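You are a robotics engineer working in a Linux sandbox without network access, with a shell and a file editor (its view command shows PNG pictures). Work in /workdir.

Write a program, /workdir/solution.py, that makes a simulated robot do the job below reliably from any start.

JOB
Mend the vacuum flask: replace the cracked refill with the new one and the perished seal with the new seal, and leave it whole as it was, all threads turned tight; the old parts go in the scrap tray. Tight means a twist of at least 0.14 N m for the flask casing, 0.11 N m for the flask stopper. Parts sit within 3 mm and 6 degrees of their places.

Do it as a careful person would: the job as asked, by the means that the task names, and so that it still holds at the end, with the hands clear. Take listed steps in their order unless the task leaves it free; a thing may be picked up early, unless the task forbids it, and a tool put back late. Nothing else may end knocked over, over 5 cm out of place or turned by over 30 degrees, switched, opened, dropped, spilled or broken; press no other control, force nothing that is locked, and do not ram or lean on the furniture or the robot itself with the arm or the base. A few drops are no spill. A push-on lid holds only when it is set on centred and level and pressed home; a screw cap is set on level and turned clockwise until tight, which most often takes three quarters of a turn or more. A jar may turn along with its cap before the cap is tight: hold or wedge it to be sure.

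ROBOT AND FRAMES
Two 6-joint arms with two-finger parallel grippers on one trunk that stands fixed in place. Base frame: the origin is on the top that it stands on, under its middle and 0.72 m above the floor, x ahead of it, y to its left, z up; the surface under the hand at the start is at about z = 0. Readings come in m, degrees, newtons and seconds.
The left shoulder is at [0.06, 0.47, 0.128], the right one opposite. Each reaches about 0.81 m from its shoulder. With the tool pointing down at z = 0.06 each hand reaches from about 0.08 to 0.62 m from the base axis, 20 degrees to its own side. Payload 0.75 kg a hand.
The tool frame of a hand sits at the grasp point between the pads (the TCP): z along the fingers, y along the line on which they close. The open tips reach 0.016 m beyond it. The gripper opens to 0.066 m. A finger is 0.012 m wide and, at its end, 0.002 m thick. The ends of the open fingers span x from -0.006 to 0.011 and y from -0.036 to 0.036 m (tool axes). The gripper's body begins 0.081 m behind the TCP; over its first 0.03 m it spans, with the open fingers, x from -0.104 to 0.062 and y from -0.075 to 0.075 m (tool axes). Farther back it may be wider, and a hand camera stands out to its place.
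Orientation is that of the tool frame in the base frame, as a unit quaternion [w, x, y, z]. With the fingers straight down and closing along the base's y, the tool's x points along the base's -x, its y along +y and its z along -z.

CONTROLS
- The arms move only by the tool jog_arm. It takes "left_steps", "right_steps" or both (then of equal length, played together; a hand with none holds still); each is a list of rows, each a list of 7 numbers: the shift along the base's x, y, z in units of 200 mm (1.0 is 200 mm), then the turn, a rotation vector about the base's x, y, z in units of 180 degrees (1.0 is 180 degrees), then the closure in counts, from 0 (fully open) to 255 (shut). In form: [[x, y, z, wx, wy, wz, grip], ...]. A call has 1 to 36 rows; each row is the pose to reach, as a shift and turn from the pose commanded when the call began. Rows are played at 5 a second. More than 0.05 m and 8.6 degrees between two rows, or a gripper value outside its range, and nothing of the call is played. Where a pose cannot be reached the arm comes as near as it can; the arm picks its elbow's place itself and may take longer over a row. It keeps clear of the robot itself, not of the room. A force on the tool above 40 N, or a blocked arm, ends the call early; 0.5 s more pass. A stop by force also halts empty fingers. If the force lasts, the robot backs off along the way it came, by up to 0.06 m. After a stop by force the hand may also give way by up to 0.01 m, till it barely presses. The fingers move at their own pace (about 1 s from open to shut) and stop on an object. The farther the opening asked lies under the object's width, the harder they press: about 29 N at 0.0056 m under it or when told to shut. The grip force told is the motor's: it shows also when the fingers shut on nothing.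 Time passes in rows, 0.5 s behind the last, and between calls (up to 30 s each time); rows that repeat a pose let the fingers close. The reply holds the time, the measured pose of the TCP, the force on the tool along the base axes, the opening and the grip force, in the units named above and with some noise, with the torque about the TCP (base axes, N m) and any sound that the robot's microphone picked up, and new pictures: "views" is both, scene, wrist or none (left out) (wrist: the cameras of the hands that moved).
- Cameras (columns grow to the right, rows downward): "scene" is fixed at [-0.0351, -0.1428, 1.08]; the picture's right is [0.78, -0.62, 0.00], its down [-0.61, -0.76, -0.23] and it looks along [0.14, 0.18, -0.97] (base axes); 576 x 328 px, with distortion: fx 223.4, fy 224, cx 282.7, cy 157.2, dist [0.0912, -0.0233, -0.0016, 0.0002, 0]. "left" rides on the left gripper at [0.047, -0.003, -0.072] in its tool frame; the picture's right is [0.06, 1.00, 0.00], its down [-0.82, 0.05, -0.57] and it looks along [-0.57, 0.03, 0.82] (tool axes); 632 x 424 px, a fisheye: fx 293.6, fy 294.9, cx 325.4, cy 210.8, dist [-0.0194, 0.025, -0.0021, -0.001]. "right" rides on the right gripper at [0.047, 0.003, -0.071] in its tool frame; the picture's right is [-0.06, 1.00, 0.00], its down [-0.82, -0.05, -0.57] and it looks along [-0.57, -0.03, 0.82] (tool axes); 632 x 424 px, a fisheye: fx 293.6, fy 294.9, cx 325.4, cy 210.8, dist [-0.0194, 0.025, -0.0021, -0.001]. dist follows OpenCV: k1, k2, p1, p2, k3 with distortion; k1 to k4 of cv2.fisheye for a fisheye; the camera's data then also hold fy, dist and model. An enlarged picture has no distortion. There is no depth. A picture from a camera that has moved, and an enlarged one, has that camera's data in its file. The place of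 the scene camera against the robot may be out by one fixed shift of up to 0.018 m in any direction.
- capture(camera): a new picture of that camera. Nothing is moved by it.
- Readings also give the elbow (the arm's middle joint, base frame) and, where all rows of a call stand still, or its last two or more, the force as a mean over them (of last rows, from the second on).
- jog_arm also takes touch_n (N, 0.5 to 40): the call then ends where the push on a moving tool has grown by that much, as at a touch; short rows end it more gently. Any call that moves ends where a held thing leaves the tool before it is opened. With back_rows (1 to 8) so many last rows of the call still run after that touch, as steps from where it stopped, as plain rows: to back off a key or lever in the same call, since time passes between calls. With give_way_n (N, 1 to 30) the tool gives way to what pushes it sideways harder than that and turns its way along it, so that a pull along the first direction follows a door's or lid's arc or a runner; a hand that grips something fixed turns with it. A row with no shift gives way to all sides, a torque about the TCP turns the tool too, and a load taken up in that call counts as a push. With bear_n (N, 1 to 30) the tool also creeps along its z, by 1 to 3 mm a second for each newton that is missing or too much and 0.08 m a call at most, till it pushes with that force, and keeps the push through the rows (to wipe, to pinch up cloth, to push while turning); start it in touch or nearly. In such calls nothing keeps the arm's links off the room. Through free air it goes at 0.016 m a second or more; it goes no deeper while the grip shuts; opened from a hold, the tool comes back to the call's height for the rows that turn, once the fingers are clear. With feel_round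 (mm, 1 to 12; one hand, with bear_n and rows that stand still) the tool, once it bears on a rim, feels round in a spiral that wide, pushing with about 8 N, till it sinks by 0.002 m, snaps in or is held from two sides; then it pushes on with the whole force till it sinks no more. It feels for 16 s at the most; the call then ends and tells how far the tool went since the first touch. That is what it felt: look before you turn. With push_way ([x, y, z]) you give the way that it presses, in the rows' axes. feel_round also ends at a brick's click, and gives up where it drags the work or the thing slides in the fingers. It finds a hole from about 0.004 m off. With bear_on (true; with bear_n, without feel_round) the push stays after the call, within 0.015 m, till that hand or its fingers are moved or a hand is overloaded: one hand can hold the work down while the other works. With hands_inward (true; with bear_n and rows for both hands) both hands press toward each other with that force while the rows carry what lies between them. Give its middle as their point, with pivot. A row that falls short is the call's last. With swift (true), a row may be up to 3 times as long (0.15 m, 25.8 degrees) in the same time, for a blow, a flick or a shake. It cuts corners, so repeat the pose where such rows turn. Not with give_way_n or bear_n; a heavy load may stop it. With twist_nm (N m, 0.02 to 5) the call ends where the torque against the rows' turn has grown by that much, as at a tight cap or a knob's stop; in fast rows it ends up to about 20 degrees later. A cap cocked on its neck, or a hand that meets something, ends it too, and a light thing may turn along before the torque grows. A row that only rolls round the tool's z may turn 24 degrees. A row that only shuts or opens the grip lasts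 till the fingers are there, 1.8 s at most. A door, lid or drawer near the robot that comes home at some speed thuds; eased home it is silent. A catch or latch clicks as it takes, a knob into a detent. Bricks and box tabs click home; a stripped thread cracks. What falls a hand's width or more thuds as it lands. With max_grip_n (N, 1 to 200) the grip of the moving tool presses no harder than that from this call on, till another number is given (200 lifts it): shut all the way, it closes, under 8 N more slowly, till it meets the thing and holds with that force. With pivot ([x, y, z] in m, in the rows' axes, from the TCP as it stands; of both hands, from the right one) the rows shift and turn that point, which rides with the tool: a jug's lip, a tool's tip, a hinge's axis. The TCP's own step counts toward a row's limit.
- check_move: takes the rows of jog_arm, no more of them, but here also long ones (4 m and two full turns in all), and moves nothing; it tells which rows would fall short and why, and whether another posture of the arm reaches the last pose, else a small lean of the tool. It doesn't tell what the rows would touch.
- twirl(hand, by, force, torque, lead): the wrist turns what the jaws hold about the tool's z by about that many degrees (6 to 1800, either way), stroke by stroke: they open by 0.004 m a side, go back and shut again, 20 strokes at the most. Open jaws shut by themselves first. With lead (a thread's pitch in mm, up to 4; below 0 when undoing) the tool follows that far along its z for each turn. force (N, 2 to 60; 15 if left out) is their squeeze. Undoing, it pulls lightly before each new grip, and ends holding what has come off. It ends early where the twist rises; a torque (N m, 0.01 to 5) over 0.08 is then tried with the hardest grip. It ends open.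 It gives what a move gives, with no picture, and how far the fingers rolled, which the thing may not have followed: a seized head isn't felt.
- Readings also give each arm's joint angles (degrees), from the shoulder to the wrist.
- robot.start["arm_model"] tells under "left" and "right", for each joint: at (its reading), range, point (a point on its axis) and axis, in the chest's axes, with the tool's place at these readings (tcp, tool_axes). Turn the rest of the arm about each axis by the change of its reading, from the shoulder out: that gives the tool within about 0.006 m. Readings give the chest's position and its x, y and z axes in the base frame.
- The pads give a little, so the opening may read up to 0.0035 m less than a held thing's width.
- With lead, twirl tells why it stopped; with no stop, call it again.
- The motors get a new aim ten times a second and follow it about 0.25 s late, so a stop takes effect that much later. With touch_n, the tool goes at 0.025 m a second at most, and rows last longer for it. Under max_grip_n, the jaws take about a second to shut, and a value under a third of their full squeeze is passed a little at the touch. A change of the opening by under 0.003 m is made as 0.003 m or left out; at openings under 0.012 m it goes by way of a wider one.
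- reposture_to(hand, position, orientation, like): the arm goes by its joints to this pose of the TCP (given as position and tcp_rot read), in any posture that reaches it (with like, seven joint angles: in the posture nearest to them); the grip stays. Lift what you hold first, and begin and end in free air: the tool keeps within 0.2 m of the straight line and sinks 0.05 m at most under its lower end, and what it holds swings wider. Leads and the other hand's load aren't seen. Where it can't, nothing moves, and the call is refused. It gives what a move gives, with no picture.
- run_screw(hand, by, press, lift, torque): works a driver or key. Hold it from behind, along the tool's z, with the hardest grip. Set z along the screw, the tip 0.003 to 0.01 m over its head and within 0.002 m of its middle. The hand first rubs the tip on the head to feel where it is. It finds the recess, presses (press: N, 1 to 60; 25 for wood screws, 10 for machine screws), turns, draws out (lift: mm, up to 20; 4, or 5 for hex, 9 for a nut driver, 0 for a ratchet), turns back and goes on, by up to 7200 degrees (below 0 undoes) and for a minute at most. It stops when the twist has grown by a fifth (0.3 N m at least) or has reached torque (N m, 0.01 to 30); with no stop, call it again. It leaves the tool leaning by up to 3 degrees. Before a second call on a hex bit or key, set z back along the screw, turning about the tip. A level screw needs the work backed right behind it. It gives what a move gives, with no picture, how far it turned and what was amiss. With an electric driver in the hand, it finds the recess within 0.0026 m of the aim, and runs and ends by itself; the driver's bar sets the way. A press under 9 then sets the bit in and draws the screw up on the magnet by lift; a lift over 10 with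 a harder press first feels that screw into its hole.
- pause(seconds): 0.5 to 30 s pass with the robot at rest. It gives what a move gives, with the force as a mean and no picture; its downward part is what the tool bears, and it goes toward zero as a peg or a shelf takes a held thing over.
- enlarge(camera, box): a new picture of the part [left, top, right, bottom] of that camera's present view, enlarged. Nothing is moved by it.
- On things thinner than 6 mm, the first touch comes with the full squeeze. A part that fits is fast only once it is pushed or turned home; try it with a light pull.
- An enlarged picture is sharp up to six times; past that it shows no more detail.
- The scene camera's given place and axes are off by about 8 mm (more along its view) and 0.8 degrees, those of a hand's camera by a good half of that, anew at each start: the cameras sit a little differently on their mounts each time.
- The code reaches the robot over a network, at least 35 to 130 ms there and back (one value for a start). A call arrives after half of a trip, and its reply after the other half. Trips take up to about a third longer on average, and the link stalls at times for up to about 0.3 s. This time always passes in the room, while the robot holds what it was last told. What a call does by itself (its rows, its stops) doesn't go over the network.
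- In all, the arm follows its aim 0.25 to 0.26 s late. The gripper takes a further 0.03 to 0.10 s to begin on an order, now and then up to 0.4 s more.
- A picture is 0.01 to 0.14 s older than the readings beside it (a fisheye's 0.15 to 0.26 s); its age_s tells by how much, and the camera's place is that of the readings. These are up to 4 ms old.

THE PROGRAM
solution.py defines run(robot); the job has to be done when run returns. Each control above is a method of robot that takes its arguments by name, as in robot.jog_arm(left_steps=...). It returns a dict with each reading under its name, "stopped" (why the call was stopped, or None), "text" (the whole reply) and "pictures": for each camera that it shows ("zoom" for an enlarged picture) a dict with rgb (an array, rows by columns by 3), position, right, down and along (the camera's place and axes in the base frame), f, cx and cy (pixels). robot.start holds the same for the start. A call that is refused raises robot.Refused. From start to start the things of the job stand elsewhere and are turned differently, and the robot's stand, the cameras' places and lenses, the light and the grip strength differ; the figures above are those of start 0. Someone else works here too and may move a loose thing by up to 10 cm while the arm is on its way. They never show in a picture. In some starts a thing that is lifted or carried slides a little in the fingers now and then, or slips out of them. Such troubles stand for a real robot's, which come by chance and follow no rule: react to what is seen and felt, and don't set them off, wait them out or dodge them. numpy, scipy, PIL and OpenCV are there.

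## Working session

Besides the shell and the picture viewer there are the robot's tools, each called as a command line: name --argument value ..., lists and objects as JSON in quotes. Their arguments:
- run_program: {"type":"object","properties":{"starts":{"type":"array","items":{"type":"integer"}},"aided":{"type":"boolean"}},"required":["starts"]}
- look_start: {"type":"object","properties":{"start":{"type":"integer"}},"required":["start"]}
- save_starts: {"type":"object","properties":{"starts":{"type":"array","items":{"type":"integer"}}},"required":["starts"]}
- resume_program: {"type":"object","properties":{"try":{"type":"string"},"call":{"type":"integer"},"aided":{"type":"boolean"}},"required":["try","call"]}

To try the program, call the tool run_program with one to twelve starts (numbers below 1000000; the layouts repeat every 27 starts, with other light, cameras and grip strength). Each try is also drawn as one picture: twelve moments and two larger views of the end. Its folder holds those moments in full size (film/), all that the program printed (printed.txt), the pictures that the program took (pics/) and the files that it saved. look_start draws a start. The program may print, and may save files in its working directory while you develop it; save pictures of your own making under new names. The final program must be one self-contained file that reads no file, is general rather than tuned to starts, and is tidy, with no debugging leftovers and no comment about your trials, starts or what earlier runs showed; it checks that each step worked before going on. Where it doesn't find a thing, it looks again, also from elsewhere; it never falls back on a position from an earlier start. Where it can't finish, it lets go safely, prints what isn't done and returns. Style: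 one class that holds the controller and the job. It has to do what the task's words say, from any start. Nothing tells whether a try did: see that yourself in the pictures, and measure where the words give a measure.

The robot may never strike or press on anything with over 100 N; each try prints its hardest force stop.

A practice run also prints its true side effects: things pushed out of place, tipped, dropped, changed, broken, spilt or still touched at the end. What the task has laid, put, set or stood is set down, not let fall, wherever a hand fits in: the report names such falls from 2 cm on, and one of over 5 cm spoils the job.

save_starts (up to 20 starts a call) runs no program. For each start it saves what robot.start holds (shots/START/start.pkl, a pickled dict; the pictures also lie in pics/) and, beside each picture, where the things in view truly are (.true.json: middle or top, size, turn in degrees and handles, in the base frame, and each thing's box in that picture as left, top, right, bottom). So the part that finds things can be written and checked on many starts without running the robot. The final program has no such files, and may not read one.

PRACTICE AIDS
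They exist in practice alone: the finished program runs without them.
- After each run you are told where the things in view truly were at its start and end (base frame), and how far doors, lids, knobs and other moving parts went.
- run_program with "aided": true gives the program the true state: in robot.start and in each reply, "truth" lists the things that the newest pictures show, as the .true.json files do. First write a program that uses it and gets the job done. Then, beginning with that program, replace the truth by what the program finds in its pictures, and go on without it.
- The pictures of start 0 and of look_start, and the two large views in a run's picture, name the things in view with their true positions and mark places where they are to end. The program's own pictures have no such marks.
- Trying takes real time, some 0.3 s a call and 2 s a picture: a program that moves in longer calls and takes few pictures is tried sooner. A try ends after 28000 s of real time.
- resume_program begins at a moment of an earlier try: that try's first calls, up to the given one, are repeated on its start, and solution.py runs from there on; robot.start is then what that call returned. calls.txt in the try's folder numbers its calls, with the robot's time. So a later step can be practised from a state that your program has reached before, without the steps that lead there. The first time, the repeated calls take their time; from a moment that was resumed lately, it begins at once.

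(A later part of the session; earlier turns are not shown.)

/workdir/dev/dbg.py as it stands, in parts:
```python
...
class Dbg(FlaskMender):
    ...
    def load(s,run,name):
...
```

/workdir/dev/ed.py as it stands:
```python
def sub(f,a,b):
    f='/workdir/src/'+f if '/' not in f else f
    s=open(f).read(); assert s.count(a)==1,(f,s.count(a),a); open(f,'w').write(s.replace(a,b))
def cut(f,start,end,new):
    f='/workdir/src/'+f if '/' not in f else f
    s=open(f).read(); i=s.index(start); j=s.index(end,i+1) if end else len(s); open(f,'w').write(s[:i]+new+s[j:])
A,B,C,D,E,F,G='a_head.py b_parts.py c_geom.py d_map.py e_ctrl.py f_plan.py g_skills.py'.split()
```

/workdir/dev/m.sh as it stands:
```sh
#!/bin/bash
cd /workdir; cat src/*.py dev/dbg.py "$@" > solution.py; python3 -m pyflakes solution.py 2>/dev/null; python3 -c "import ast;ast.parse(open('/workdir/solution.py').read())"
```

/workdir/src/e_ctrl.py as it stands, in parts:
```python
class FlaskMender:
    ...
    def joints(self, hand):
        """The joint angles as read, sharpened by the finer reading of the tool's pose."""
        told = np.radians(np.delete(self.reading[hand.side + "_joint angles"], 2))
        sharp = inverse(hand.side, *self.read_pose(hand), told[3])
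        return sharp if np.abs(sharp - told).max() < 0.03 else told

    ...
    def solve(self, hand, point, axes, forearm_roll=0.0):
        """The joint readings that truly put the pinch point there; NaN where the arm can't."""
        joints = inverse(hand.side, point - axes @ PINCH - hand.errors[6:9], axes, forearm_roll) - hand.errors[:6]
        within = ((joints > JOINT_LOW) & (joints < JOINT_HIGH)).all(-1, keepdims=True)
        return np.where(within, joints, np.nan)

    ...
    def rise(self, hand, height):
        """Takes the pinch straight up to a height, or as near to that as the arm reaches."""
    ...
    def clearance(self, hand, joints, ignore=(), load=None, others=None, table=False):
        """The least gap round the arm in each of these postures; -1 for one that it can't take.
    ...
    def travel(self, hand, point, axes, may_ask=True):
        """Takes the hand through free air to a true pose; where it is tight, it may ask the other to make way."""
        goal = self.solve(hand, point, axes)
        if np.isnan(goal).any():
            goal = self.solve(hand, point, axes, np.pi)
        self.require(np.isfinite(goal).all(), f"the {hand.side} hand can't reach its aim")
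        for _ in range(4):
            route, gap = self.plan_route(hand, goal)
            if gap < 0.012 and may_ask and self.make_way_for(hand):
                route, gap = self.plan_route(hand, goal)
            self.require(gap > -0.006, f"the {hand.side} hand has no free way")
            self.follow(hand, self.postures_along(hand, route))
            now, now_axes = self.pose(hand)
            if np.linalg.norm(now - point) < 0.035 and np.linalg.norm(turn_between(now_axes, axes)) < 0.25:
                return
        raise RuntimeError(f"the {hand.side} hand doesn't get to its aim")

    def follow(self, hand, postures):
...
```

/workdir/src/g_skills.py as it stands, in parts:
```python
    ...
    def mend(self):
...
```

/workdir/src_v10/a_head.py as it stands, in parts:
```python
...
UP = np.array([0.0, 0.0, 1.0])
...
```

```bash
cd /workdir/dev; cat > /tmp/e.py <<'E'
from ed import *
sub(E,'''                return
        raise RuntimeError(f"the {hand.side} hand doesn't get to its aim")''','''                return
            # Close to anything the arm finds no way by its joints, so it tries again from a little higher up.
            higher = self.solve(hand, now + 0.02 * UP, now_axes, self.joints(hand)[3])
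            if self.clearance(hand, higher, load=hand.load) > 0.015:
                self.rise(hand, now[2] + 0.02)
        raise RuntimeError(f"the {hand.side} hand doesn't get to its aim")''')
E
python3 -c "exec(open('/tmp/e.py').read())"; cat full.py; cat o.sh; sed -n 120,200p dbg.py; cat t_447.py
```

```text
def main(s):
    s.mend()
#!/bin/bash
# brief logs of a batch
cd /workdir; for d in runs/$1_start*; do echo "#### ${d##*/}"; grep -v "^>> The \(casing is tight\|flask is mended\)\|surprise" $d/out.txt | cut -c1-${2:-170}; done
            return True
        r=super().attempt(step,*a)
        if r: s.save(step.__name__); s.tr('flask','refill','seal',out=note)
        if step.__name__==UNTIL: raise KeyboardInterrupt
        return r
    def dump(s): pickle.dump(dict(log=s.log,fits=s.fits),open('log.pkl','wb')); say('| '+', '.join(getattr(s,'marks',[])),'| calls',s.n,'t',s.reading['time_s'])
def plain(v): return {k:(x.side if k=='hand' else None if k=='load' else x) for k,x in vars(v).items()}
MAXTROUBLE=4; UNTIL=None
def run(robot):
    s=Dbg(robot)
    try: main(s)
    except KeyboardInterrupt: pass
    except Exception: say(traceback.format_exc()[-900:])
    s.dump()
FAULTS=[]
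def with_faults(s):
    """FAULTS: list of dict(name, when(s,hand,base), mode)"""
    orig=s.play
    def play(hand,poses,closure=None,**o):
        f=next((f for f in FAULTS if hand.load and hand.load.thing.name==f['name']),None)
        if f and closure is None and len(poses):
            q=s.joints(hand)
            for k,(p,a) in enumerate(poses):
                j=inverse(hand.side,p,a,q[3]); pt,ax=s.pose(hand,j); base=pt+ax@hand.load.base
                if f['when'](s,hand,base):
                    FAULTS.remove(f); tcp,axes=s.read_pose(hand); part=[x for pair in zip([(tcp,axes),*poses[:k+3]],poses[:k+3]) for x in poses_between(*pair,0.048,0.145)][-36:]
                    w=closure_for(min(WIDEST,s.opening(hand)+0.012))
                    rows=[[*((p-tcp)/0.2).tolist(),*(turn_between(axes,a)/np.pi).tolist(),SHUT if i<len(part)-3 else w] for i,(p,a) in enumerate(part)]
                    s.call('jog_arm',**{hand.side+'_steps':rows},views='none'); s.call('pause',seconds=1.0); orig(hand,[s.read_pose(hand)],SHUT)
                    say(f'   [{s.n}] FAULT dropped {f["name"]} at',mm(base)); s.call('capture',camera='scene'); s.tr(f['name'].split()[-1],'cup')
                    raise RuntimeError('the held thing left the tool')
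        return orig(hand,poses,closure,**o)
    s.play=play

def knock(s,h,t,bearing,far=0.075):
    ax=attitude(bearing_of(t.place-SHOULDER[h.side])); p=t.place+UP*(t.shape.height-0.025)-toward(bearing)*(t.shape.radius+0.03)
    s.grip(h,0); s.travel(h,p+0.07*UP,ax); s.glide(h,p,ax); s.nudge(h,toward(bearing)*(0.03+far),step=0.01); s.nudge(h,0.08*UP); s.grip(h,WIDEST); s.call('capture',camera='scene'); say(f'[{s.n}] knocked'); s.tr(t.name.split()[-1],'cup')
UNTIL='park_casing'
def main(s):
    s.load('076_start447','grip_flask'); s.n=229; s.worker.closure=SHUT
    s.mend()
```

```bash
cd /workdir; cat > dev/t_454.py <<'E'
UNTIL='scrap_old_refill'
def main(s):
    s.load('076_start454','pull_old_seal'); s.n=393
    s.mend()
E
dev/m.sh dev/t_454.py; grep -n "saved" runs/076_start454/more.txt runs/076_start445/more.txt; sed -n 392,396p runs/076_start454/calls.txt | cut -c1-150; head -3 runs/076_start454/calls.txt | cut -c1-200
```

```text
runs/076_start454/more.txt:10:== saved look_around at call 40 t=60.9
runs/076_start454/more.txt:31:== saved grip_flask at call 153 t=212.1
runs/076_start454/more.txt:66:== saved unscrew_casing at call 295 t=376.6
runs/076_start454/more.txt:76:== saved park_casing at call 326 t=411.8
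runs/076_start454/more.txt:94:== saved pull_old_seal at call 393 t=489.6
runs/076_start454/more.txt:183:== saved scrap_old_refill at call 483 t=564.1
runs/076_start454/more.txt:200:== saved scrap_old_seal at call 536 t=636.6
runs/076_start454/more.txt:223:== saved fit_new_refill at call 617 t=727.6
runs/076_start454/more.txt:247:== saved fit_new_seal at call 675 t=792.7
runs/076_start454/more.txt:267:== saved put_casing_on at call 741 t=858.1
runs/076_start454/more.txt:290:== saved tighten_casing at call 833 t=982.6
runs/076_start454/more.txt:302:== saved finish at call 864 t=1021.8
runs/076_start445/more.txt:10:== saved look_around at call 40 t=60.6
runs/076_start445/more.txt:28:== saved grip_flask at call 112 t=175.2
runs/076_start445/more.txt:66:== saved unscrew_casing at call 280 t=361.4
runs/076_start445/more.txt:77:== saved park_casing at call 311 t=398.2
runs/076_start445/more.txt:99:== saved pull_old_seal at call 377 t=482.9
runs/076_start445/more.txt:111:== saved scrap_old_refill at call 419 t=548.7
runs/076_start445/more.txt:127:== saved scrap_old_seal at call 473 t=623.1
runs/076_start445/more.txt:203:== saved fit_new_refill at call 556 t=747.7
runs/076_start445/more.txt:245:== saved fit_new_seal at call 662 t=889.7
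runs/076_start445/more.txt:265:== saved put_casing_on at call 726 t=954.7
runs/076_start445/more.txt:288:== saved tighten_casing at call 801 t=1065.9
runs/076_start445/more.txt:302:== saved finish at call 831 t=1108.0
392 487.8 s jog_arm
393 489.6 s jog_arm
394 497.4 s jog_arm
395 498.8 s jog_arm
396 500.8 s jog_arm
1 0.1 s enlarge
2 4.3 s jog_arm
3 4.4 s enlarge
```

resume_program --try "076_start454" --call 393 --aided true

```text
start 454: the program ran to its end; ended at 553 s after 57 calls; force stops 0; side effects: none; picture: runs/078_start454/film.png
truly, at the start (base frame, m): flask foot middle [0.184, 0.281, 0.018], turned 117.0 degrees; new refill middle [0.153, 0.139, 0.073], turned 79.0 degrees; new seal middle [0.25, -0.018, 0.006], turned 161.0 degrees; flask casing middle [0.184, 0.281, 0.103], turned 117.0 degrees; flask cup middle [0.184, 0.281, 0.179], turned 117.0 degrees; scrap tray top [0.134, -0.206, 0.004], turned 54.0 degrees; scrap tray middle [0.134, -0.206, 0.015], turned 54.0 degrees
truly, at the end (base frame, m): flask foot middle [0.246, 0.248, 0.018], turned 123.0 degrees; new refill middle [0.046, 0.177, 0.073], turned 59.0 degrees; new seal middle [0.25, -0.018, 0.006], turned 161.0 degrees; flask casing middle [0.211, 0.372, 0.079], turned -156.0 degrees; flask cup middle [0.211, 0.372, 0.155], turned -156.0 degrees; cracked refill middle [0.141, -0.187, 0.027], turned 54.0 degrees; perished seal middle [0.272, 0.056, 0.006], turned 148.0 degrees; scrap tray top [0.134, -0.206, 0.004], turned 54.0 degrees; scrap tray middle [0.134, -0.206, 0.015], turned 54.0 degrees
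```

```bash
cd /workdir; cut -c1-160 runs/078_start454/out.txt; grep -n "Close to anything" src/e_ctrl.py; grep -n FARTHEST src/*.py
```

```text
   !! [401] REFUSED reposture_to it found no way there; nothing moved
   !! [402] REFUSED reposture_to it found no way there; nothing moved
   !! [403] REFUSED reposture_to it found no way there; nothing moved
   !! [404] REFUSED reposture_to it found no way there; nothing moved
   !! [405] REFUSED reposture_to it found no way there; nothing moved
   !! [406] REFUSED reposture_to it found no way there; nothing moved
   !! [408] REFUSED reposture_to it found no way there; nothing moved
   !! [409] REFUSED reposture_to it found no way there; nothing moved
   !! [410] REFUSED reposture_to it found no way there; nothing moved
   !! [411] REFUSED reposture_to it found no way there; nothing moved
   !! [412] REFUSED reposture_to it found no way there; nothing moved
   !! [413] REFUSED reposture_to it found no way there; nothing moved
| scrap_old_refi 450 | calls 450 t 552.9
316:            # Close to anything the arm finds no way by its joints, so it tries again from a little higher up.
src/b_parts.py:70:FARTHEST = 0.52
src/e_ctrl.py:213:        gaps = [FARTHEST - points[..., 0], gap_to_cylinder(points, SHAFT_FOOT, POST_RADIUS, POST_HEIGHT),
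```

```bash
cd /workdir; sed -i 's/# Close to anything the arm finds no way by its joints, so it tries again from a little higher up./# Where the arm has found no way on, it may find one from a little higher up./' src/e_ctrl.py; rm -rf src_v11; cp -r src src_v11; dev/m.sh dev/full.py
```

```text
(no output)
```

run_program --starts '[456,457,458,459,460,461,462,463,464,465,466,467]' --aided true

```text
start 456: the program ran to its end; ended at 916 s after 734 calls; force stops 0; side effects: none; picture: runs/079_start456/film.png
truly, at the start (base frame, m): flask foot middle [0.119, 0.019, 0.018], turned 73.0 degrees; new refill middle [0.2, 0.045, 0.073], turned 100.0 degrees; new seal middle [0.039, 0.2, 0.006], turned 68.0 degrees; flask casing middle [0.119, 0.019, 0.103], turned 73.0 degrees; flask cup middle [0.119, 0.019, 0.179], turned 73.0 degrees; scrap tray top [0.139, -0.221, 0.004], turned 127.0 degrees; scrap tray middle [0.139, -0.221, 0.015], turned 127.0 degrees
truly, at the end (base frame, m): flask foot middle [0.263, 0.159, 0.018], turned 134.0 degrees; new refill middle [0.263, 0.158, 0.085], turned 176.0 degrees; new seal middle [0.263, 0.158, 0.155], turned 108.0 degrees; flask casing middle [0.263, 0.159, 0.103], turned 173.0 degrees; flask cup middle [0.263, 0.159, 0.179], turned 173.0 degrees; cracked refill middle [0.126, -0.197, 0.028], turned -55.0 degrees; perished seal middle [0.155, -0.243, 0.01], turned -42.0 degrees; scrap tray top [0.14, -0.22, 0.004], turned 127.0 degrees; scrap tray middle [0.14, -0.22, 0.015], turned 127.0 degrees
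The casing is tight at 0.60 N m.
The flask is mended.

start 457: the program ran to its end; ended at 984 s after 805 calls; force stops 0; side effects: none; picture: runs/079_start457/film.png
truly, at the start (base frame, m): flask foot middle [0.106, 0.041, 0.018], turned -106.0 degrees; new refill middle [0.01, -0.212, 0.073], turned -87.0 degrees; new seal middle [0.208, -0.288, 0.006], turned 116.0 degrees; flask casing middle [0.106, 0.041, 0.103], turned -106.0 degrees; flask cup middle [0.106, 0.041, 0.179], turned -106.0 degrees; scrap tray top [0.077, 0.259, 0.004], turned -93.0 degrees; leaflet middle [0.369, 0.32, 0.133], turned -81.0 degrees; carton of flask cups middle [0.54, -0.5, 0.045], turned -85.0 degrees; scrap tray middle [0.077, 0.259, 0.015], turned -93.0 degrees; mug middle [0.55, -0.27, 0.048], turned 110.0 degrees
truly, at the end (base frame, m): flask foot middle [0.198, -0.047, 0.018], turned -119.0 degrees; new refill middle [0.199, -0.048, 0.085], turned -86.0 degrees; new seal middle [0.199, -0.048, 0.155], turned -172.0 degrees; flask casing middle [0.198, -0.047, 0.103], turned -69.0 degrees; flask cup middle [0.198, -0.047, 0.179], turned -69.0 degrees; cracked refill middle [0.088, 0.292, 0.028], turned -101.0 degrees; perished seal middle [0.083, 0.236, 0.01], turned -37.0 degrees; scrap tray top [0.077, 0.259, 0.004], turned -93.0 degrees; leaflet middle [0.369, 0.32, 0.133], turned -81.0 degrees; scrap tray middle [0.077, 0.259, 0.015], turned -93.0 degrees; carton of flask cups middle [0.54, -0.5, 0.045], turned -85.0 degrees
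The casing is tight at 0.47 N m.
The flask is mended.

start 458: the program ran to its end; ended at 552 s after 412 calls; force stops 4, the hardest at 54 N; side effects: vac seal old is still touched; picture: runs/079_start458/film.png
truly, at the start (base frame, m): flask foot middle [0.12, -0.087, 0.018], turned -41.0 degrees; new refill middle [0.046, -0.239, 0.073], turned -75.0 degrees; new seal middle [-0.004, -0.168, 0.006], turned -165.0 degrees; flask casing middle [0.12, -0.087, 0.103], turned -41.0 degrees; flask cup middle [0.12, -0.087, 0.179], turned -41.0 degrees; scrap tray top [0.15, 0.188, 0.004], turned -68.0 degrees; leaflet middle [0.458, 0.014, 0.133], turned -92.0 degrees; mug middle [0.55, -0.37, 0.048], turned 110.0 degrees
truly, at the end (base frame, m): flask foot middle [0.121, -0.086, 0.018], turned -38.0 degrees; new refill middle [0.046, -0.239, 0.073], turned -75.0 degrees; new seal middle [-0.004, -0.168, 0.006], turned -165.0 degrees; flask casing middle [0.165, -0.202, 0.079], turned -24.0 degrees; flask cup middle [0.165, -0.202, 0.155], turned -24.0 degrees; cracked refill middle [0.171, 0.231, 0.028], turned -45.0 degrees; perished seal middle [0.237, 0.101, 0.034], turned -144.0 degrees; scrap tray top [0.117, 0.237, 0.004], turned -44.0 degrees; scrap tray middle [0.117, 0.237, 0.015], turned -44.0 degrees; leaflet middle [0.458, 0.014, 0.133], turned -92.0 degrees; mug middle [0.55, -0.37, 0.048], turned 110.0 degrees
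scrap_old_seal: stopped in row 1 (left hand): the force on the tool passed its limit at 42 N (the readings are from after the stop); the commanded pose is now the measured one
scrap_old_seal: stopped in row 1 (left hand): the force on the tool passed its limit at 48 N (the readings are from after the stop); the commanded pose is now the measured one
scrap_old_seal: stopped in row 1 (left hand): the force on the tool passed its limit at 42 N (the readings are from after the stop); the commanded pose is now the measured one
scrap_old_seal: stopped in row 1 (left hand): the force on the tool passed its limit at 54 N (the readings are from after the stop); the commanded pose is now the measured one
set_loads_down: the perished seal has swung in the fingers

start 459: the program ran to its end; ended at 997 s after 756 calls; force stops 0; side effects: none; picture: runs/079_start459/film.png
truly, at the start (base frame, m): flask foot middle [0.109, -0.063, 0.018], turned -128.0 degrees; new refill middle [0.13, -0.18, 0.073], turned 154.0 degrees; new seal middle [-0.007, -0.247, 0.006], turned 104.0 degrees; flask casing middle [0.109, -0.063, 0.103], turned -128.0 degrees; flask cup middle [0.109, -0.063, 0.179], turned -128.0 degrees; scrap tray top [0.128, 0.215, 0.004], turned -118.0 degrees; mug middle [0.55, -0.37, 0.048], turned 110.0 degrees
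truly, at the end (base frame, m): flask foot middle [0.107, -0.064, 0.018], turned -122.0 degrees; new refill middle [0.107, -0.064, 0.085], turned 103.0 degrees; flask casing middle [0.107, -0.064, 0.103], turned -97.0 degrees; flask cup middle [0.107, -0.064, 0.179], turned -97.0 degrees; cracked refill middle [0.123, 0.205, 0.028], turned 62.0 degrees; perished seal middle [0.142, 0.259, 0.01], turned -147.0 degrees; scrap tray top [0.128, 0.215, 0.004], turned -118.0 degrees; scrap tray middle [0.128, 0.215, 0.015], turned -118.0 degrees; leaflet middle [0.479, 0.143, 0.133], turned -79.0 degrees
The casing is tight at 0.47 N m.
The flask is mended.

start 460: the program ran to its end; ended at 1122 s after 900 calls; force stops 0; side effects: none; picture: runs/079_start460/film.png
truly, at the start (base frame, m): flask foot middle [0.257, -0.37, 0.018], turned -112.0 degrees; new refill middle [0.07, -0.238, 0.073], turned -73.0 degrees; new seal middle [-0.005, -0.322, 0.006], turned 68.0 degrees; flask casing middle [0.257, -0.37, 0.103], turned -112.0 degrees; flask cup middle [0.257, -0.37, 0.179], turned -112.0 degrees; scrap tray top [0.102, 0.197, 0.004], turned -97.0 degrees; leaflet middle [0.351, 0.18, 0.133], turned -86.0 degrees; mug middle [0.55, -0.37, 0.048], turned 110.0 degrees
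truly, at the end (base frame, m): flask foot middle [0.193, -0.146, 0.018], turned -69.0 degrees; new refill middle [0.193, -0.146, 0.085], turned -112.0 degrees; new seal middle [0.193, -0.146, 0.155], turned 83.0 degrees; flask casing middle [0.193, -0.146, 0.103], turned 111.0 degrees; flask cup middle [0.193, -0.146, 0.179], turned 111.0 degrees; cracked refill middle [0.107, 0.181, 0.028], turned -94.0 degrees; perished seal middle [0.112, 0.241, 0.01], turned 4.0 degrees; scrap tray top [0.102, 0.195, 0.004], turned -97.0 degrees; leaflet middle [0.351, 0.18, 0.133], turned -86.0 degrees; scrap tray middle [0.102, 0.195, 0.015], turned -97.0 degrees
put_casing_on: stopped in row 9 (right hand): the held thing left the tool; the commanded pose is now the measured one
The casing has left the right hand.
Looking for the casing.
The casing is tight at 0.45 N m.
The flask is mended.

start 461: the program ran to its end; ended at 1122 s after 878 calls; force stops 0; side effects: none; picture: runs/079_start461/film.png
truly, at the start (base frame, m): flask foot middle [0.086, 0.119, 0.018], turned 61.0 degrees; new refill middle [-0.003, 0.104, 0.073], turned 82.0 degrees; new seal middle [0.122, 0.237, 0.006], turned 69.0 degrees; flask casing middle [0.086, 0.119, 0.103], turned 61.0 degrees; flask cup middle [0.086, 0.119, 0.179], turned 61.0 degrees; scrap tray top [0.054, -0.236, 0.004], turned 77.0 degrees
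truly, at the end (base frame, m): flask foot middle [0.155, 0.039, 0.018], turned 98.0 degrees; new refill middle [0.156, 0.039, 0.085], turned -108.0 degrees; new seal middle [0.156, 0.039, 0.155], turned -106.0 degrees; flask casing middle [0.155, 0.039, 0.103], turned -162.0 degrees; flask cup middle [0.155, 0.039, 0.179], turned -162.0 degrees; cracked refill middle [0.047, -0.275, 0.028], turned 75.0 degrees; perished seal middle [0.059, -0.216, 0.01], turned 97.0 degrees; scrap tray top [0.054, -0.234, 0.004], turned 77.0 degrees; scrap tray middle [0.054, -0.234, 0.015], turned 77.0 degrees
The casing is tight at 0.52 N m.
finish: the cup stands proud
The flask is mended.

start 462: the program ran to its end; ended at 959 s after 746 calls; force stops 0; side effects: none; picture: runs/079_start462/film.png
truly, at the start (base frame, m): flask foot middle [0.034, -0.152, 0.018], turned -109.0 degrees; new refill middle [-0.021, -0.317, 0.073], turned 58.0 degrees; new seal middle [0.13, -0.303, 0.006], turned 87.0 degrees; flask casing middle [0.034, -0.152, 0.103], turned -109.0 degrees; flask cup middle [0.034, -0.152, 0.179], turned -109.0 degrees; scrap tray top [0.072, 0.179, 0.004], turned -82.0 degrees; leaflet middle [0.381, 0.264, 0.133], turned -79.0 degrees; mug middle [0.55, -0.37, 0.048], turned 110.0 degrees
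truly, at the end (base frame, m): flask foot middle [0.206, -0.132, 0.018], turned -136.0 degrees; new refill middle [0.206, -0.132, 0.085], turned 13.0 degrees; new seal middle [0.206, -0.132, 0.155], turned 141.0 degrees; flask casing middle [0.206, -0.132, 0.103], turned -98.0 degrees; flask cup middle [0.206, -0.132, 0.179], turned -98.0 degrees; cracked refill middle [0.075, 0.199, 0.028], turned -79.0 degrees; perished seal middle [0.086, 0.148, 0.01], turned 49.0 degrees; scrap tray top [0.073, 0.179, 0.004], turned -82.0 degrees; leaflet middle [0.381, 0.264, 0.133], turned -79.0 degrees; scrap tray middle [0.073, 0.179, 0.015], turned -82.0 degrees
pull_old_seal: stopped in row 1 (right hand): the held thing left the tool; the commanded pose is now the measured one
The perished seal has left the right hand.
Looking for the perished seal.
The casing is tight at 0.49 N m.
The flask is mended.

start 463: the program ran to its end; ended at 1042 s after 812 calls; force stops 0; side effects: none; picture: runs/079_start463/film.png
truly, at the start (base frame, m): flask foot middle [0.182, -0.051, 0.018], turned -148.0 degrees; new refill middle [0.051, -0.205, 0.073], turned 9.0 degrees; new seal middle [0.023, -0.279, 0.006], turned -79.0 degrees; flask casing middle [0.182, -0.051, 0.103], turned -148.0 degrees; flask cup middle [0.182, -0.051, 0.179], turned -148.0 degrees; scrap tray top [0.089, 0.186, 0.004], turned -82.0 degrees; leaflet middle [0.339, 0.221, 0.133], turned -92.0 degrees; mug middle [0.55, -0.27, 0.048], turned 110.0 degrees
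truly, at the end (base frame, m): flask foot middle [0.225, -0.179, 0.018], turned 175.0 degrees; new refill middle [0.225, -0.179, 0.085], turned 35.0 degrees; flask casing middle [0.225, -0.179, 0.103], turned 169.0 degrees; flask cup middle [0.225, -0.179, 0.179], turned 169.0 degrees; cracked refill middle [0.097, 0.165, 0.028], turned 99.0 degrees; perished seal middle [0.089, 0.221, 0.01], turned 27.0 degrees; scrap tray top [0.09, 0.185, 0.004], turned -82.0 degrees; leaflet middle [0.339, 0.221, 0.133], turned -92.0 degrees; scrap tray middle [0.09, 0.185, 0.015], turned -82.0 degrees; carton of flask cups middle [0.54, -0.5, 0.045], turned -85.0 degrees
The casing is tight at 0.50 N m.
The flask is mended.

start 464: the program ran to its end; ended at 1074 s after 833 calls; force stops 0; side effects: none; picture: runs/079_start464/film.png
truly, at the start (base frame, m): flask foot middle [0.074, -0.225, 0.018], turned -75.0 degrees; new refill middle [0.187, -0.148, 0.073], turned 171.0 degrees; new seal middle [0.048, -0.095, 0.006], turned 92.0 degrees; flask casing middle [0.074, -0.225, 0.103], turned -75.0 degrees; flask cup middle [0.074, -0.225, 0.179], turned -75.0 degrees; scrap tray top [0.072, 0.266, 0.004], turned -84.0 degrees; leaflet middle [0.331, 0.335, 0.133], turned -91.0 degrees; carton of flask cups middle [0.54, -0.5, 0.045], turned -85.0 degrees; mug middle [0.55, -0.27, 0.048], turned 110.0 degrees; scrap tray middle [0.072, 0.266, 0.015], turned -84.0 degrees
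truly, at the end (base frame, m): flask foot middle [0.29, -0.101, 0.018], turned -108.0 degrees; new refill middle [0.289, -0.101, 0.085], turned -169.0 degrees; new seal middle [0.29, -0.101, 0.155], turned -80.0 degrees; flask casing middle [0.29, -0.101, 0.103], turned -67.0 degrees; flask cup middle [0.29, -0.101, 0.179], turned -67.0 degrees; cracked refill middle [0.079, 0.28, 0.027], turned 112.0 degrees; perished seal middle [0.08, 0.225, 0.01], turned -154.0 degrees; scrap tray top [0.072, 0.266, 0.004], turned -84.0 degrees; leaflet middle [0.331, 0.335, 0.133], turned -91.0 degrees; scrap tray middle [0.072, 0.266, 0.015], turned -84.0 degrees; carton of flask cups middle [0.54, -0.5, 0.045], turned -85.0 degrees
The casing is tight at 0.35 N m.
Looking for the flask.
The flask is mended.

start 465: the program ran to its end; ended at 1127 s after 811 calls; force stops 0; side effects: none; picture: runs/079_start465/film.png
truly, at the start (base frame, m): flask foot middle [0.261, -0.201, 0.018], turned -80.0 degrees; new refill middle [0.036, -0.119, 0.073], turned 7.0 degrees; new seal middle [0.146, -0.128, 0.006], turned 79.0 degrees; flask casing middle [0.261, -0.201, 0.103], turned -80.0 degrees; flask cup middle [0.261, -0.201, 0.179], turned -80.0 degrees; scrap tray top [0.052, 0.253, 0.004], turned -110.0 degrees; leaflet middle [0.371, 0.253, 0.133], turned -105.0 degrees; mug middle [0.5, -0.32, 0.048], turned 110.0 degrees; carton of flask cups middle [0.49, -0.55, 0.045], turned -85.0 degrees
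truly, at the end (base frame, m): flask foot middle [0.254, -0.206, 0.018], turned -83.0 degrees; new refill middle [0.254, -0.206, 0.085], turned 51.0 degrees; new seal middle [0.254, -0.206, 0.155], turned 117.0 degrees; flask casing middle [0.254, -0.206, 0.103], turned -60.0 degrees; flask cup middle [0.254, -0.206, 0.179], turned -60.0 degrees; cracked refill middle [0.057, 0.225, 0.028], turned 72.0 degrees; perished seal middle [0.07, 0.282, 0.01], turned -97.0 degrees; scrap tray top [0.052, 0.253, 0.004], turned -110.0 degrees; leaflet middle [0.371, 0.253, 0.133], turned -105.0 degrees; scrap tray middle [0.052, 0.253, 0.015], turned -110.0 degrees; mug middle [0.5, -0.32, 0.048], turned 110.0 degrees; carton of flask cups middle [0.49, -0.55, 0.045], turned -85.0 degrees
Looking for the perished seal.
The casing is tight at 0.40 N m.
The flask is mended.

start 466: the program ran to its end; ended at 1062 s after 799 calls; force stops 0; side effects: none; picture: runs/079_start466/film.png
truly, at the start (base frame, m): flask foot middle [0.181, 0.065, 0.018], turned 70.0 degrees; new refill middle [0.197, 0.186, 0.073], turned 18.0 degrees; new seal middle [0.175, 0.351, 0.006], turned -57.0 degrees; flask casing middle [0.181, 0.065, 0.103], turned 70.0 degrees; flask cup middle [0.181, 0.065, 0.179], turned 70.0 degrees; scrap tray top [0.099, -0.17, 0.004], turned 96.0 degrees
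truly, at the end (base frame, m): flask foot middle [0.178, 0.074, 0.018], turned 63.0 degrees; new refill middle [0.178, 0.074, 0.085], turned 25.0 degrees; new seal middle [0.178, 0.074, 0.155], turned -38.0 degrees; flask casing middle [0.178, 0.074, 0.103], turned 61.0 degrees; flask cup middle [0.178, 0.074, 0.179], turned 61.0 degrees; cracked refill middle [0.096, -0.198, 0.028], turned -84.0 degrees; perished seal middle [0.09, -0.145, 0.01], turned 53.0 degrees; scrap tray top [0.099, -0.17, 0.004], turned 96.0 degrees; scrap tray middle [0.099, -0.17, 0.015], turned 96.0 degrees
fit_new_refill: stopped in row 5 (left hand): the held thing left the tool; the commanded pose is now the measured one
The new refill has left the left hand.
Looking for the new refill.
The casing is tight at 0.62 N m.
The flask is mended.

start 467: the program ran to its end; ended at 1070 s after 866 calls; force stops 0; side effects: none; picture: runs/079_start467/film.png
truly, at the start (base frame, m): flask foot middle [0.24, 0.039, 0.018], turned 51.0 degrees; new refill middle [0.152, 0.331, 0.073], turned -174.0 degrees; new seal middle [0.088, 0.202, 0.006], turned -25.0 degrees; flask casing middle [0.24, 0.039, 0.103], turned 51.0 degrees; flask cup middle [0.24, 0.039, 0.179], turned 51.0 degrees; scrap tray top [0.126, -0.156, 0.004], turned 88.0 degrees; scrap tray middle [0.126, -0.156, 0.015], turned 88.0 degrees
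truly, at the end (base frame, m): flask foot middle [0.191, 0.148, 0.018], turned 64.0 degrees; new refill middle [0.191, 0.147, 0.085], turned -57.0 degrees; new seal middle [0.191, 0.147, 0.155], turned -135.0 degrees; flask casing middle [0.191, 0.148, 0.103], turned 112.0 degrees; flask cup middle [0.191, 0.148, 0.179], turned 112.0 degrees; cracked refill middle [0.128, -0.134, 0.028], turned -93.0 degrees; perished seal middle [0.123, -0.198, 0.01], turned -76.0 degrees; scrap tray top [0.127, -0.154, 0.004], turned 88.0 degrees; scrap tray middle [0.127, -0.154, 0.015], turned 88.0 degrees
fit_new_refill: the flask is no longer in its place
Looking for the flask.
The casing is tight at 0.45 N m.
The flask is mended.
```

```bash
cd /workdir; dev/o.sh 079 200 | grep -v "stage new refill\|travel ended off\|REFUSED\|^| look"; grep -n "saved scrap_old_refill" -A70 runs/079_start458/more.txt | cut -c1-200 | grep -v "File\|Traceback\|^[0-9]*-    [a-z\^]"
```

```text
#### 079_start456
#### 079_start457
#### 079_start458
   ~~ [315] perished seal moved [0.264, -0.189, 0.006] [0.262, -0.192, 0.027] tilt 1
   ~~ [327] scrap tray moved [0.15, 0.188, 0.015] [0.101, 0.246, 0.015] tilt 0
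   !! [384] jog_arm ['stopped in row 1 (left hand): the force on the tool passed its limit at 42 N (the readings are from after the ']
>> scrap_old_seal: stopped in row 1 (left hand): the force on the tool passed its limit at 42 N (the readings are from after the stop); the commanded pose is now the measured one
   [384] at play < nudge < glide < settle < lower_in_tray < <genexpr> < lay_in_tray < scrap_old_seal
   !! [390] jog_arm ['stopped in row 1 (left hand): the force on the tool passed its limit at 48 N (the readings are from after the ']
>> scrap_old_seal: stopped in row 1 (left hand): the force on the tool passed its limit at 48 N (the readings are from after the stop); the commanded pose is now the measured one
   [390] at play < nudge < glide < settle < lower_in_tray < <genexpr> < lay_in_tray < scrap_old_seal
   !! [396] jog_arm ['stopped in row 1 (left hand): the force on the tool passed its limit at 42 N (the readings are from after the ']
>> scrap_old_seal: stopped in row 1 (left hand): the force on the tool passed its limit at 42 N (the readings are from after the stop); the commanded pose is now the measured one
   [396] at play < nudge < glide < settle < lower_in_tray < <genexpr> < lay_in_tray < scrap_old_seal
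   !! [403] jog_arm ['stopped in row 1 (left hand): the force on the tool passed its limit at 54 N (the readings are from after the ']
>> scrap_old_seal: stopped in row 1 (left hand): the force on the tool passed its limit at 54 N (the readings are from after the stop); the commanded pose is now the measured one
   [403] at play < nudge < glide < settle < lower_in_tray < <genexpr> < lay_in_tray < scrap_old_seal
>> set_loads_down: the perished seal has swung in the fingers
   [412] at bring < set_down < put_aside < set_loads_down
#### 079_start459
#### 079_start460
   !! [590] jog_arm ['heard: thud', 'stopped in row 9 (right hand): the held thing left the tool; the commanded pose is now the measured one']
>> put_casing_on: stopped in row 9 (right hand): the held thing left the tool; the commanded pose is now the measured one
   [590] at play < follow < travel < travel < bring < put_casing_on
>> The casing has left the right hand.
>> Looking for the casing.
   [608] fallen [(np.float64(0.76), [269.0, -354.0, 31.0], 121), (np.float64(0.85), [271.0, -358.0, 31.0], -56), (np.float64(0.79), [271.0, -357.0, 31.0], 119), (np.float64(0.87), [272.0, -360.0, 31.0
   [611] fallen [(np.float64(0.91), [274.0, -359.0, 31.0], -57)]
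   [618] fallen [(np.float64(0.9), [275.0, -360.0, 31.0], -57)]
#### 079_start461
   [261] route left gap -0 to [161.   67.8 243.7]
>> finish: the cup stands proud
   [843] at finish
#### 079_start462
   [315] slid? OLD_SEAL best 0.69 0.69 1.37 off [ -2.8  -2.6 -16.3] swing 2
   !! [316] jog_arm ['stopped in row 1 (right hand): the held thing left the tool; the commanded pose is now the measured one']
>> pull_old_seal: stopped in row 1 (right hand): the held thing left the tool; the commanded pose is now the measured one
   [316] at play < nudge < glide < push_down < push_down < set_down < pass_on < pull_old_seal
>> The perished seal has left the right hand.
>> Looking for the perished seal.
#### 079_start463
   [750] middle 0.63 off [8.  2.5] base z 28.7 tilt [-0.3 -0.2] hand [-1.2 -1.6  0.9]
#### 079_start464
[366] CLINGS r p=[  40.1 -183.1   39.6] z=[0.1 0.7] F=[-0.6, 1.2, -0.1] T=[-0.1, -0.04, 0.03] o=0.0096 gf=19.2
   [816] fit r FLASK 0.45 off [ 4.2  3.9 -2.7] tilt [ 1.4 -1.2]
>> Looking for the flask.
#### 079_start465
   ~~ [432] perished seal moved [0.196, -0.098, 0.006] [0.281, -0.086, 0.006] tilt 0
   [433] fit l OLD_SEAL 0.00 off [ 4.  -1.   1.2] tilt [-0.1  0. ]
   [433] fit l OLD_SEAL 0.00 off [ 3.7 -9.   3.1] tilt [-0.6  0.9]
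>> Looking for the perished seal.
#### 079_start466
   !! [449] jog_arm ['stopped in row 5 (left hand): the held thing left the tool; the commanded pose is now the measured one']
>> fit_new_refill: stopped in row 5 (left hand): the held thing left the tool; the commanded pose is now the measured one
   [449] at play < follow < travel < travel < bring < fit_new_refill
>> The new refill has left the left hand.
>> Looking for the new refill.
#### 079_start467
   ~~ [449] flask foot moved [0.265, 0.138, 0.018] [0.19, 0.144, 0.018] tilt 0
   [451] fit r FOOT 0.34 off [ 4.6 -1.6  5.7] tilt [ 0.8 -0.8]
   [451] fit r FOOT 0.52 off [ 23.9 -14.2   9. ] tilt [ 0.2 -1.1]
>> fit_new_refill: the flask is no longer in its place
   [451] at take_from_side < take_hold < fetch < fit_new_refill
   [466] fit l FOOT 0.00 off [0.  0.3 0. ] tilt [ 0. -0.]
   [466] fit l FOOT 0.04 off [-14.2  -2.6  -0.6] tilt [0.2 0.4]
>> Looking for the flask.
105:== saved scrap_old_refill at call 360 t=468.9
106-   T flask foot [0.121, -0.086, 0.018] yaw -38.0 tilt 0 [0.0, 0.036]
107-   T new refill [0.046, -0.239, 0.073] yaw -75.0 tilt 0 [0.0, 0.145]
108-   T new seal [-0.004, -0.168, 0.006] yaw -165.0 tilt 0 [0.0, 0.012]
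109-   T flask casing [0.165, -0.202, 0.079] yaw -24.0 tilt 0 [0.0, 0.158]
110-   T flask cup [0.165, -0.202, 0.155] yaw -24.0 tilt 0 [0.131, 0.179]
111-   T cracked refill [0.173, 0.236, 0.027] yaw -46.0 tilt 90 [-0.001, 0.055]
112-   T perished seal [0.271, -0.179, 0.006] yaw -126.0 tilt 0 [0.0, 0.012]
113-   [363] fit l OLD_SEAL 0.88 off [ 0.2  7.4 -0.2] tilt [ 0.  -0.4]
114-   [368] fit l OLD_SEAL 0.89 off [ 0.1  0.5 -0. ] tilt [-0.1 -0.1]
115-[379] grip l p=[ 280.3 -180.9    7.5] z=[ 11.1 -35.2] F=[-3.0, 6.4, 2.6] T=[0.0, 0.04, 0.02] o=0.0126 gf=11.4
116-   [381] route left gap 10 to [151.7 219.4  61.5]
117-   !! [384] jog_arm ['stopped in row 1 (left hand): the force on the tool passed its limit at 42 N (the readings are from after the ']
118->> scrap_old_seal: stopped in row 1 (left hand): the force on the tool passed its limit at 42 N (the readings are from after the stop); the commanded pose is now the measured one
122-    ~~~~^^
125-    ~~~~~~~~~~~~~~~~^^^^^^^^^^^^^^^^
128-       ~~~^^^^^^^^^^^^^^^^^^^^^^^^^^^^^^^^^^^^^^^^^^^^^^^^^^^^^^^^^^^^^^^^^^^^^^^^^^^^^^^^^^^^^^^^^^^^^
129-           for aside in asides):
130-           ^^^^^^^^^^^^^^^^^^^^
133-           ~~~~~~~~~~~~~~~~~~^^^^^^^^^^^^^^^^^^^^^^^^^^^^^^^^^^^^^^^^^^^^^^^^^^^^^^^^^^^^^^^^^^^^^^^^^^
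136-    ~~~~~~~~~~~^^^^^^^^^^^^^^^^^^^^^^^^^^^^^^^^^^^^^^^^^^^^
139-    ~~~~~~~~~~^^^^^^^^^^^^^^^^^^^
142-           ~~~~~~~~~~^^^^^^^^^^^^^^^^^^^^^^^^^^^^^^^^^^^^^^^^^^^^^^^^^
145-    ~~~~~~~~~^^^^^^^^^^^^^^^^^^^^^^^^^^^^^^^^^^^^^^^^^^^^^^^^^^^^^^^^^^^^^^^^^^^^^^^^^^^^^^^^^^
148-    ~~~~~~~~~~~~^^^^^^^^^^^^^^^^^^^^^^^^^^^^^^^^^^^
151-RuntimeError: stopped in row 1 (left hand): the force on the tool passed its limit at 42 N (the readings are from after the stop); the commanded pose is now the measured one
152-
153-   [384] at play < nudge < glide < settle < lower_in_tray < <genexpr> < lay_in_tray < scrap_old_seal
154-[384]  l p=[154.9 211.8  57.5] z=[ 27.7 -26.3] F=[0.3, 2.5, 5.1] T=[-0.02, 0.09, -0.08] o=0.0112 gf=16.6
155-[384]  r p=[ 222.7 -396.   329.7] z=[-2.5 -0.7] F=[0.0, 0.2, 0.4] T=[-0.01, -0.01, -0.02] o=0.0661 gf=0.1
156-   T flask foot [0.121, -0.086, 0.018] yaw -38.0 tilt 0 [0.0, 0.036]
157-   T new refill [0.046, -0.239, 0.073] yaw -75.0 tilt 0 [0.0, 0.145]
158-   T new seal [-0.004, -0.168, 0.006] yaw -165.0 tilt 0 [0.0, 0.012]
159-   T flask casing [0.165, -0.202, 0.079] yaw -24.0 tilt 0 [0.0, 0.158]
160-   T flask cup [0.165, -0.202, 0.155] yaw -24.0 tilt 0 [0.131, 0.179]
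161-   T cracked refill [0.176, 0.233, 0.028] yaw -46.0 tilt 90 [0.003, 0.052]
162-   T perished seal [0.148, 0.208, 0.057] yaw -98.0 tilt 19 [0.042, 0.072]
163-   [387] route left gap 10 to [151.7 219.4  61.5]
164-   !! [390] jog_arm ['stopped in row 1 (left hand): the force on the tool passed its limit at 48 N (the readings are from after the ']
165->> scrap_old_seal: stopped in row 1 (left hand): the force on the tool passed its limit at 48 N (the readings are from after the stop); the commanded pose is now the measured one
169-    ~~~~^^
172-    ~~~~~~~~~~~~~~~~^^^^^^^^^^^^^^^^
175-       ~~~^^^^^^^^^^^^^^^^^^^^^^^^^^^^^^^^^^^^^^^^^^^^^^^^^^^^^^^^^^^^^^^^^^^^^^^^^^^^^^^^^^^^^^^^^^^^^
```

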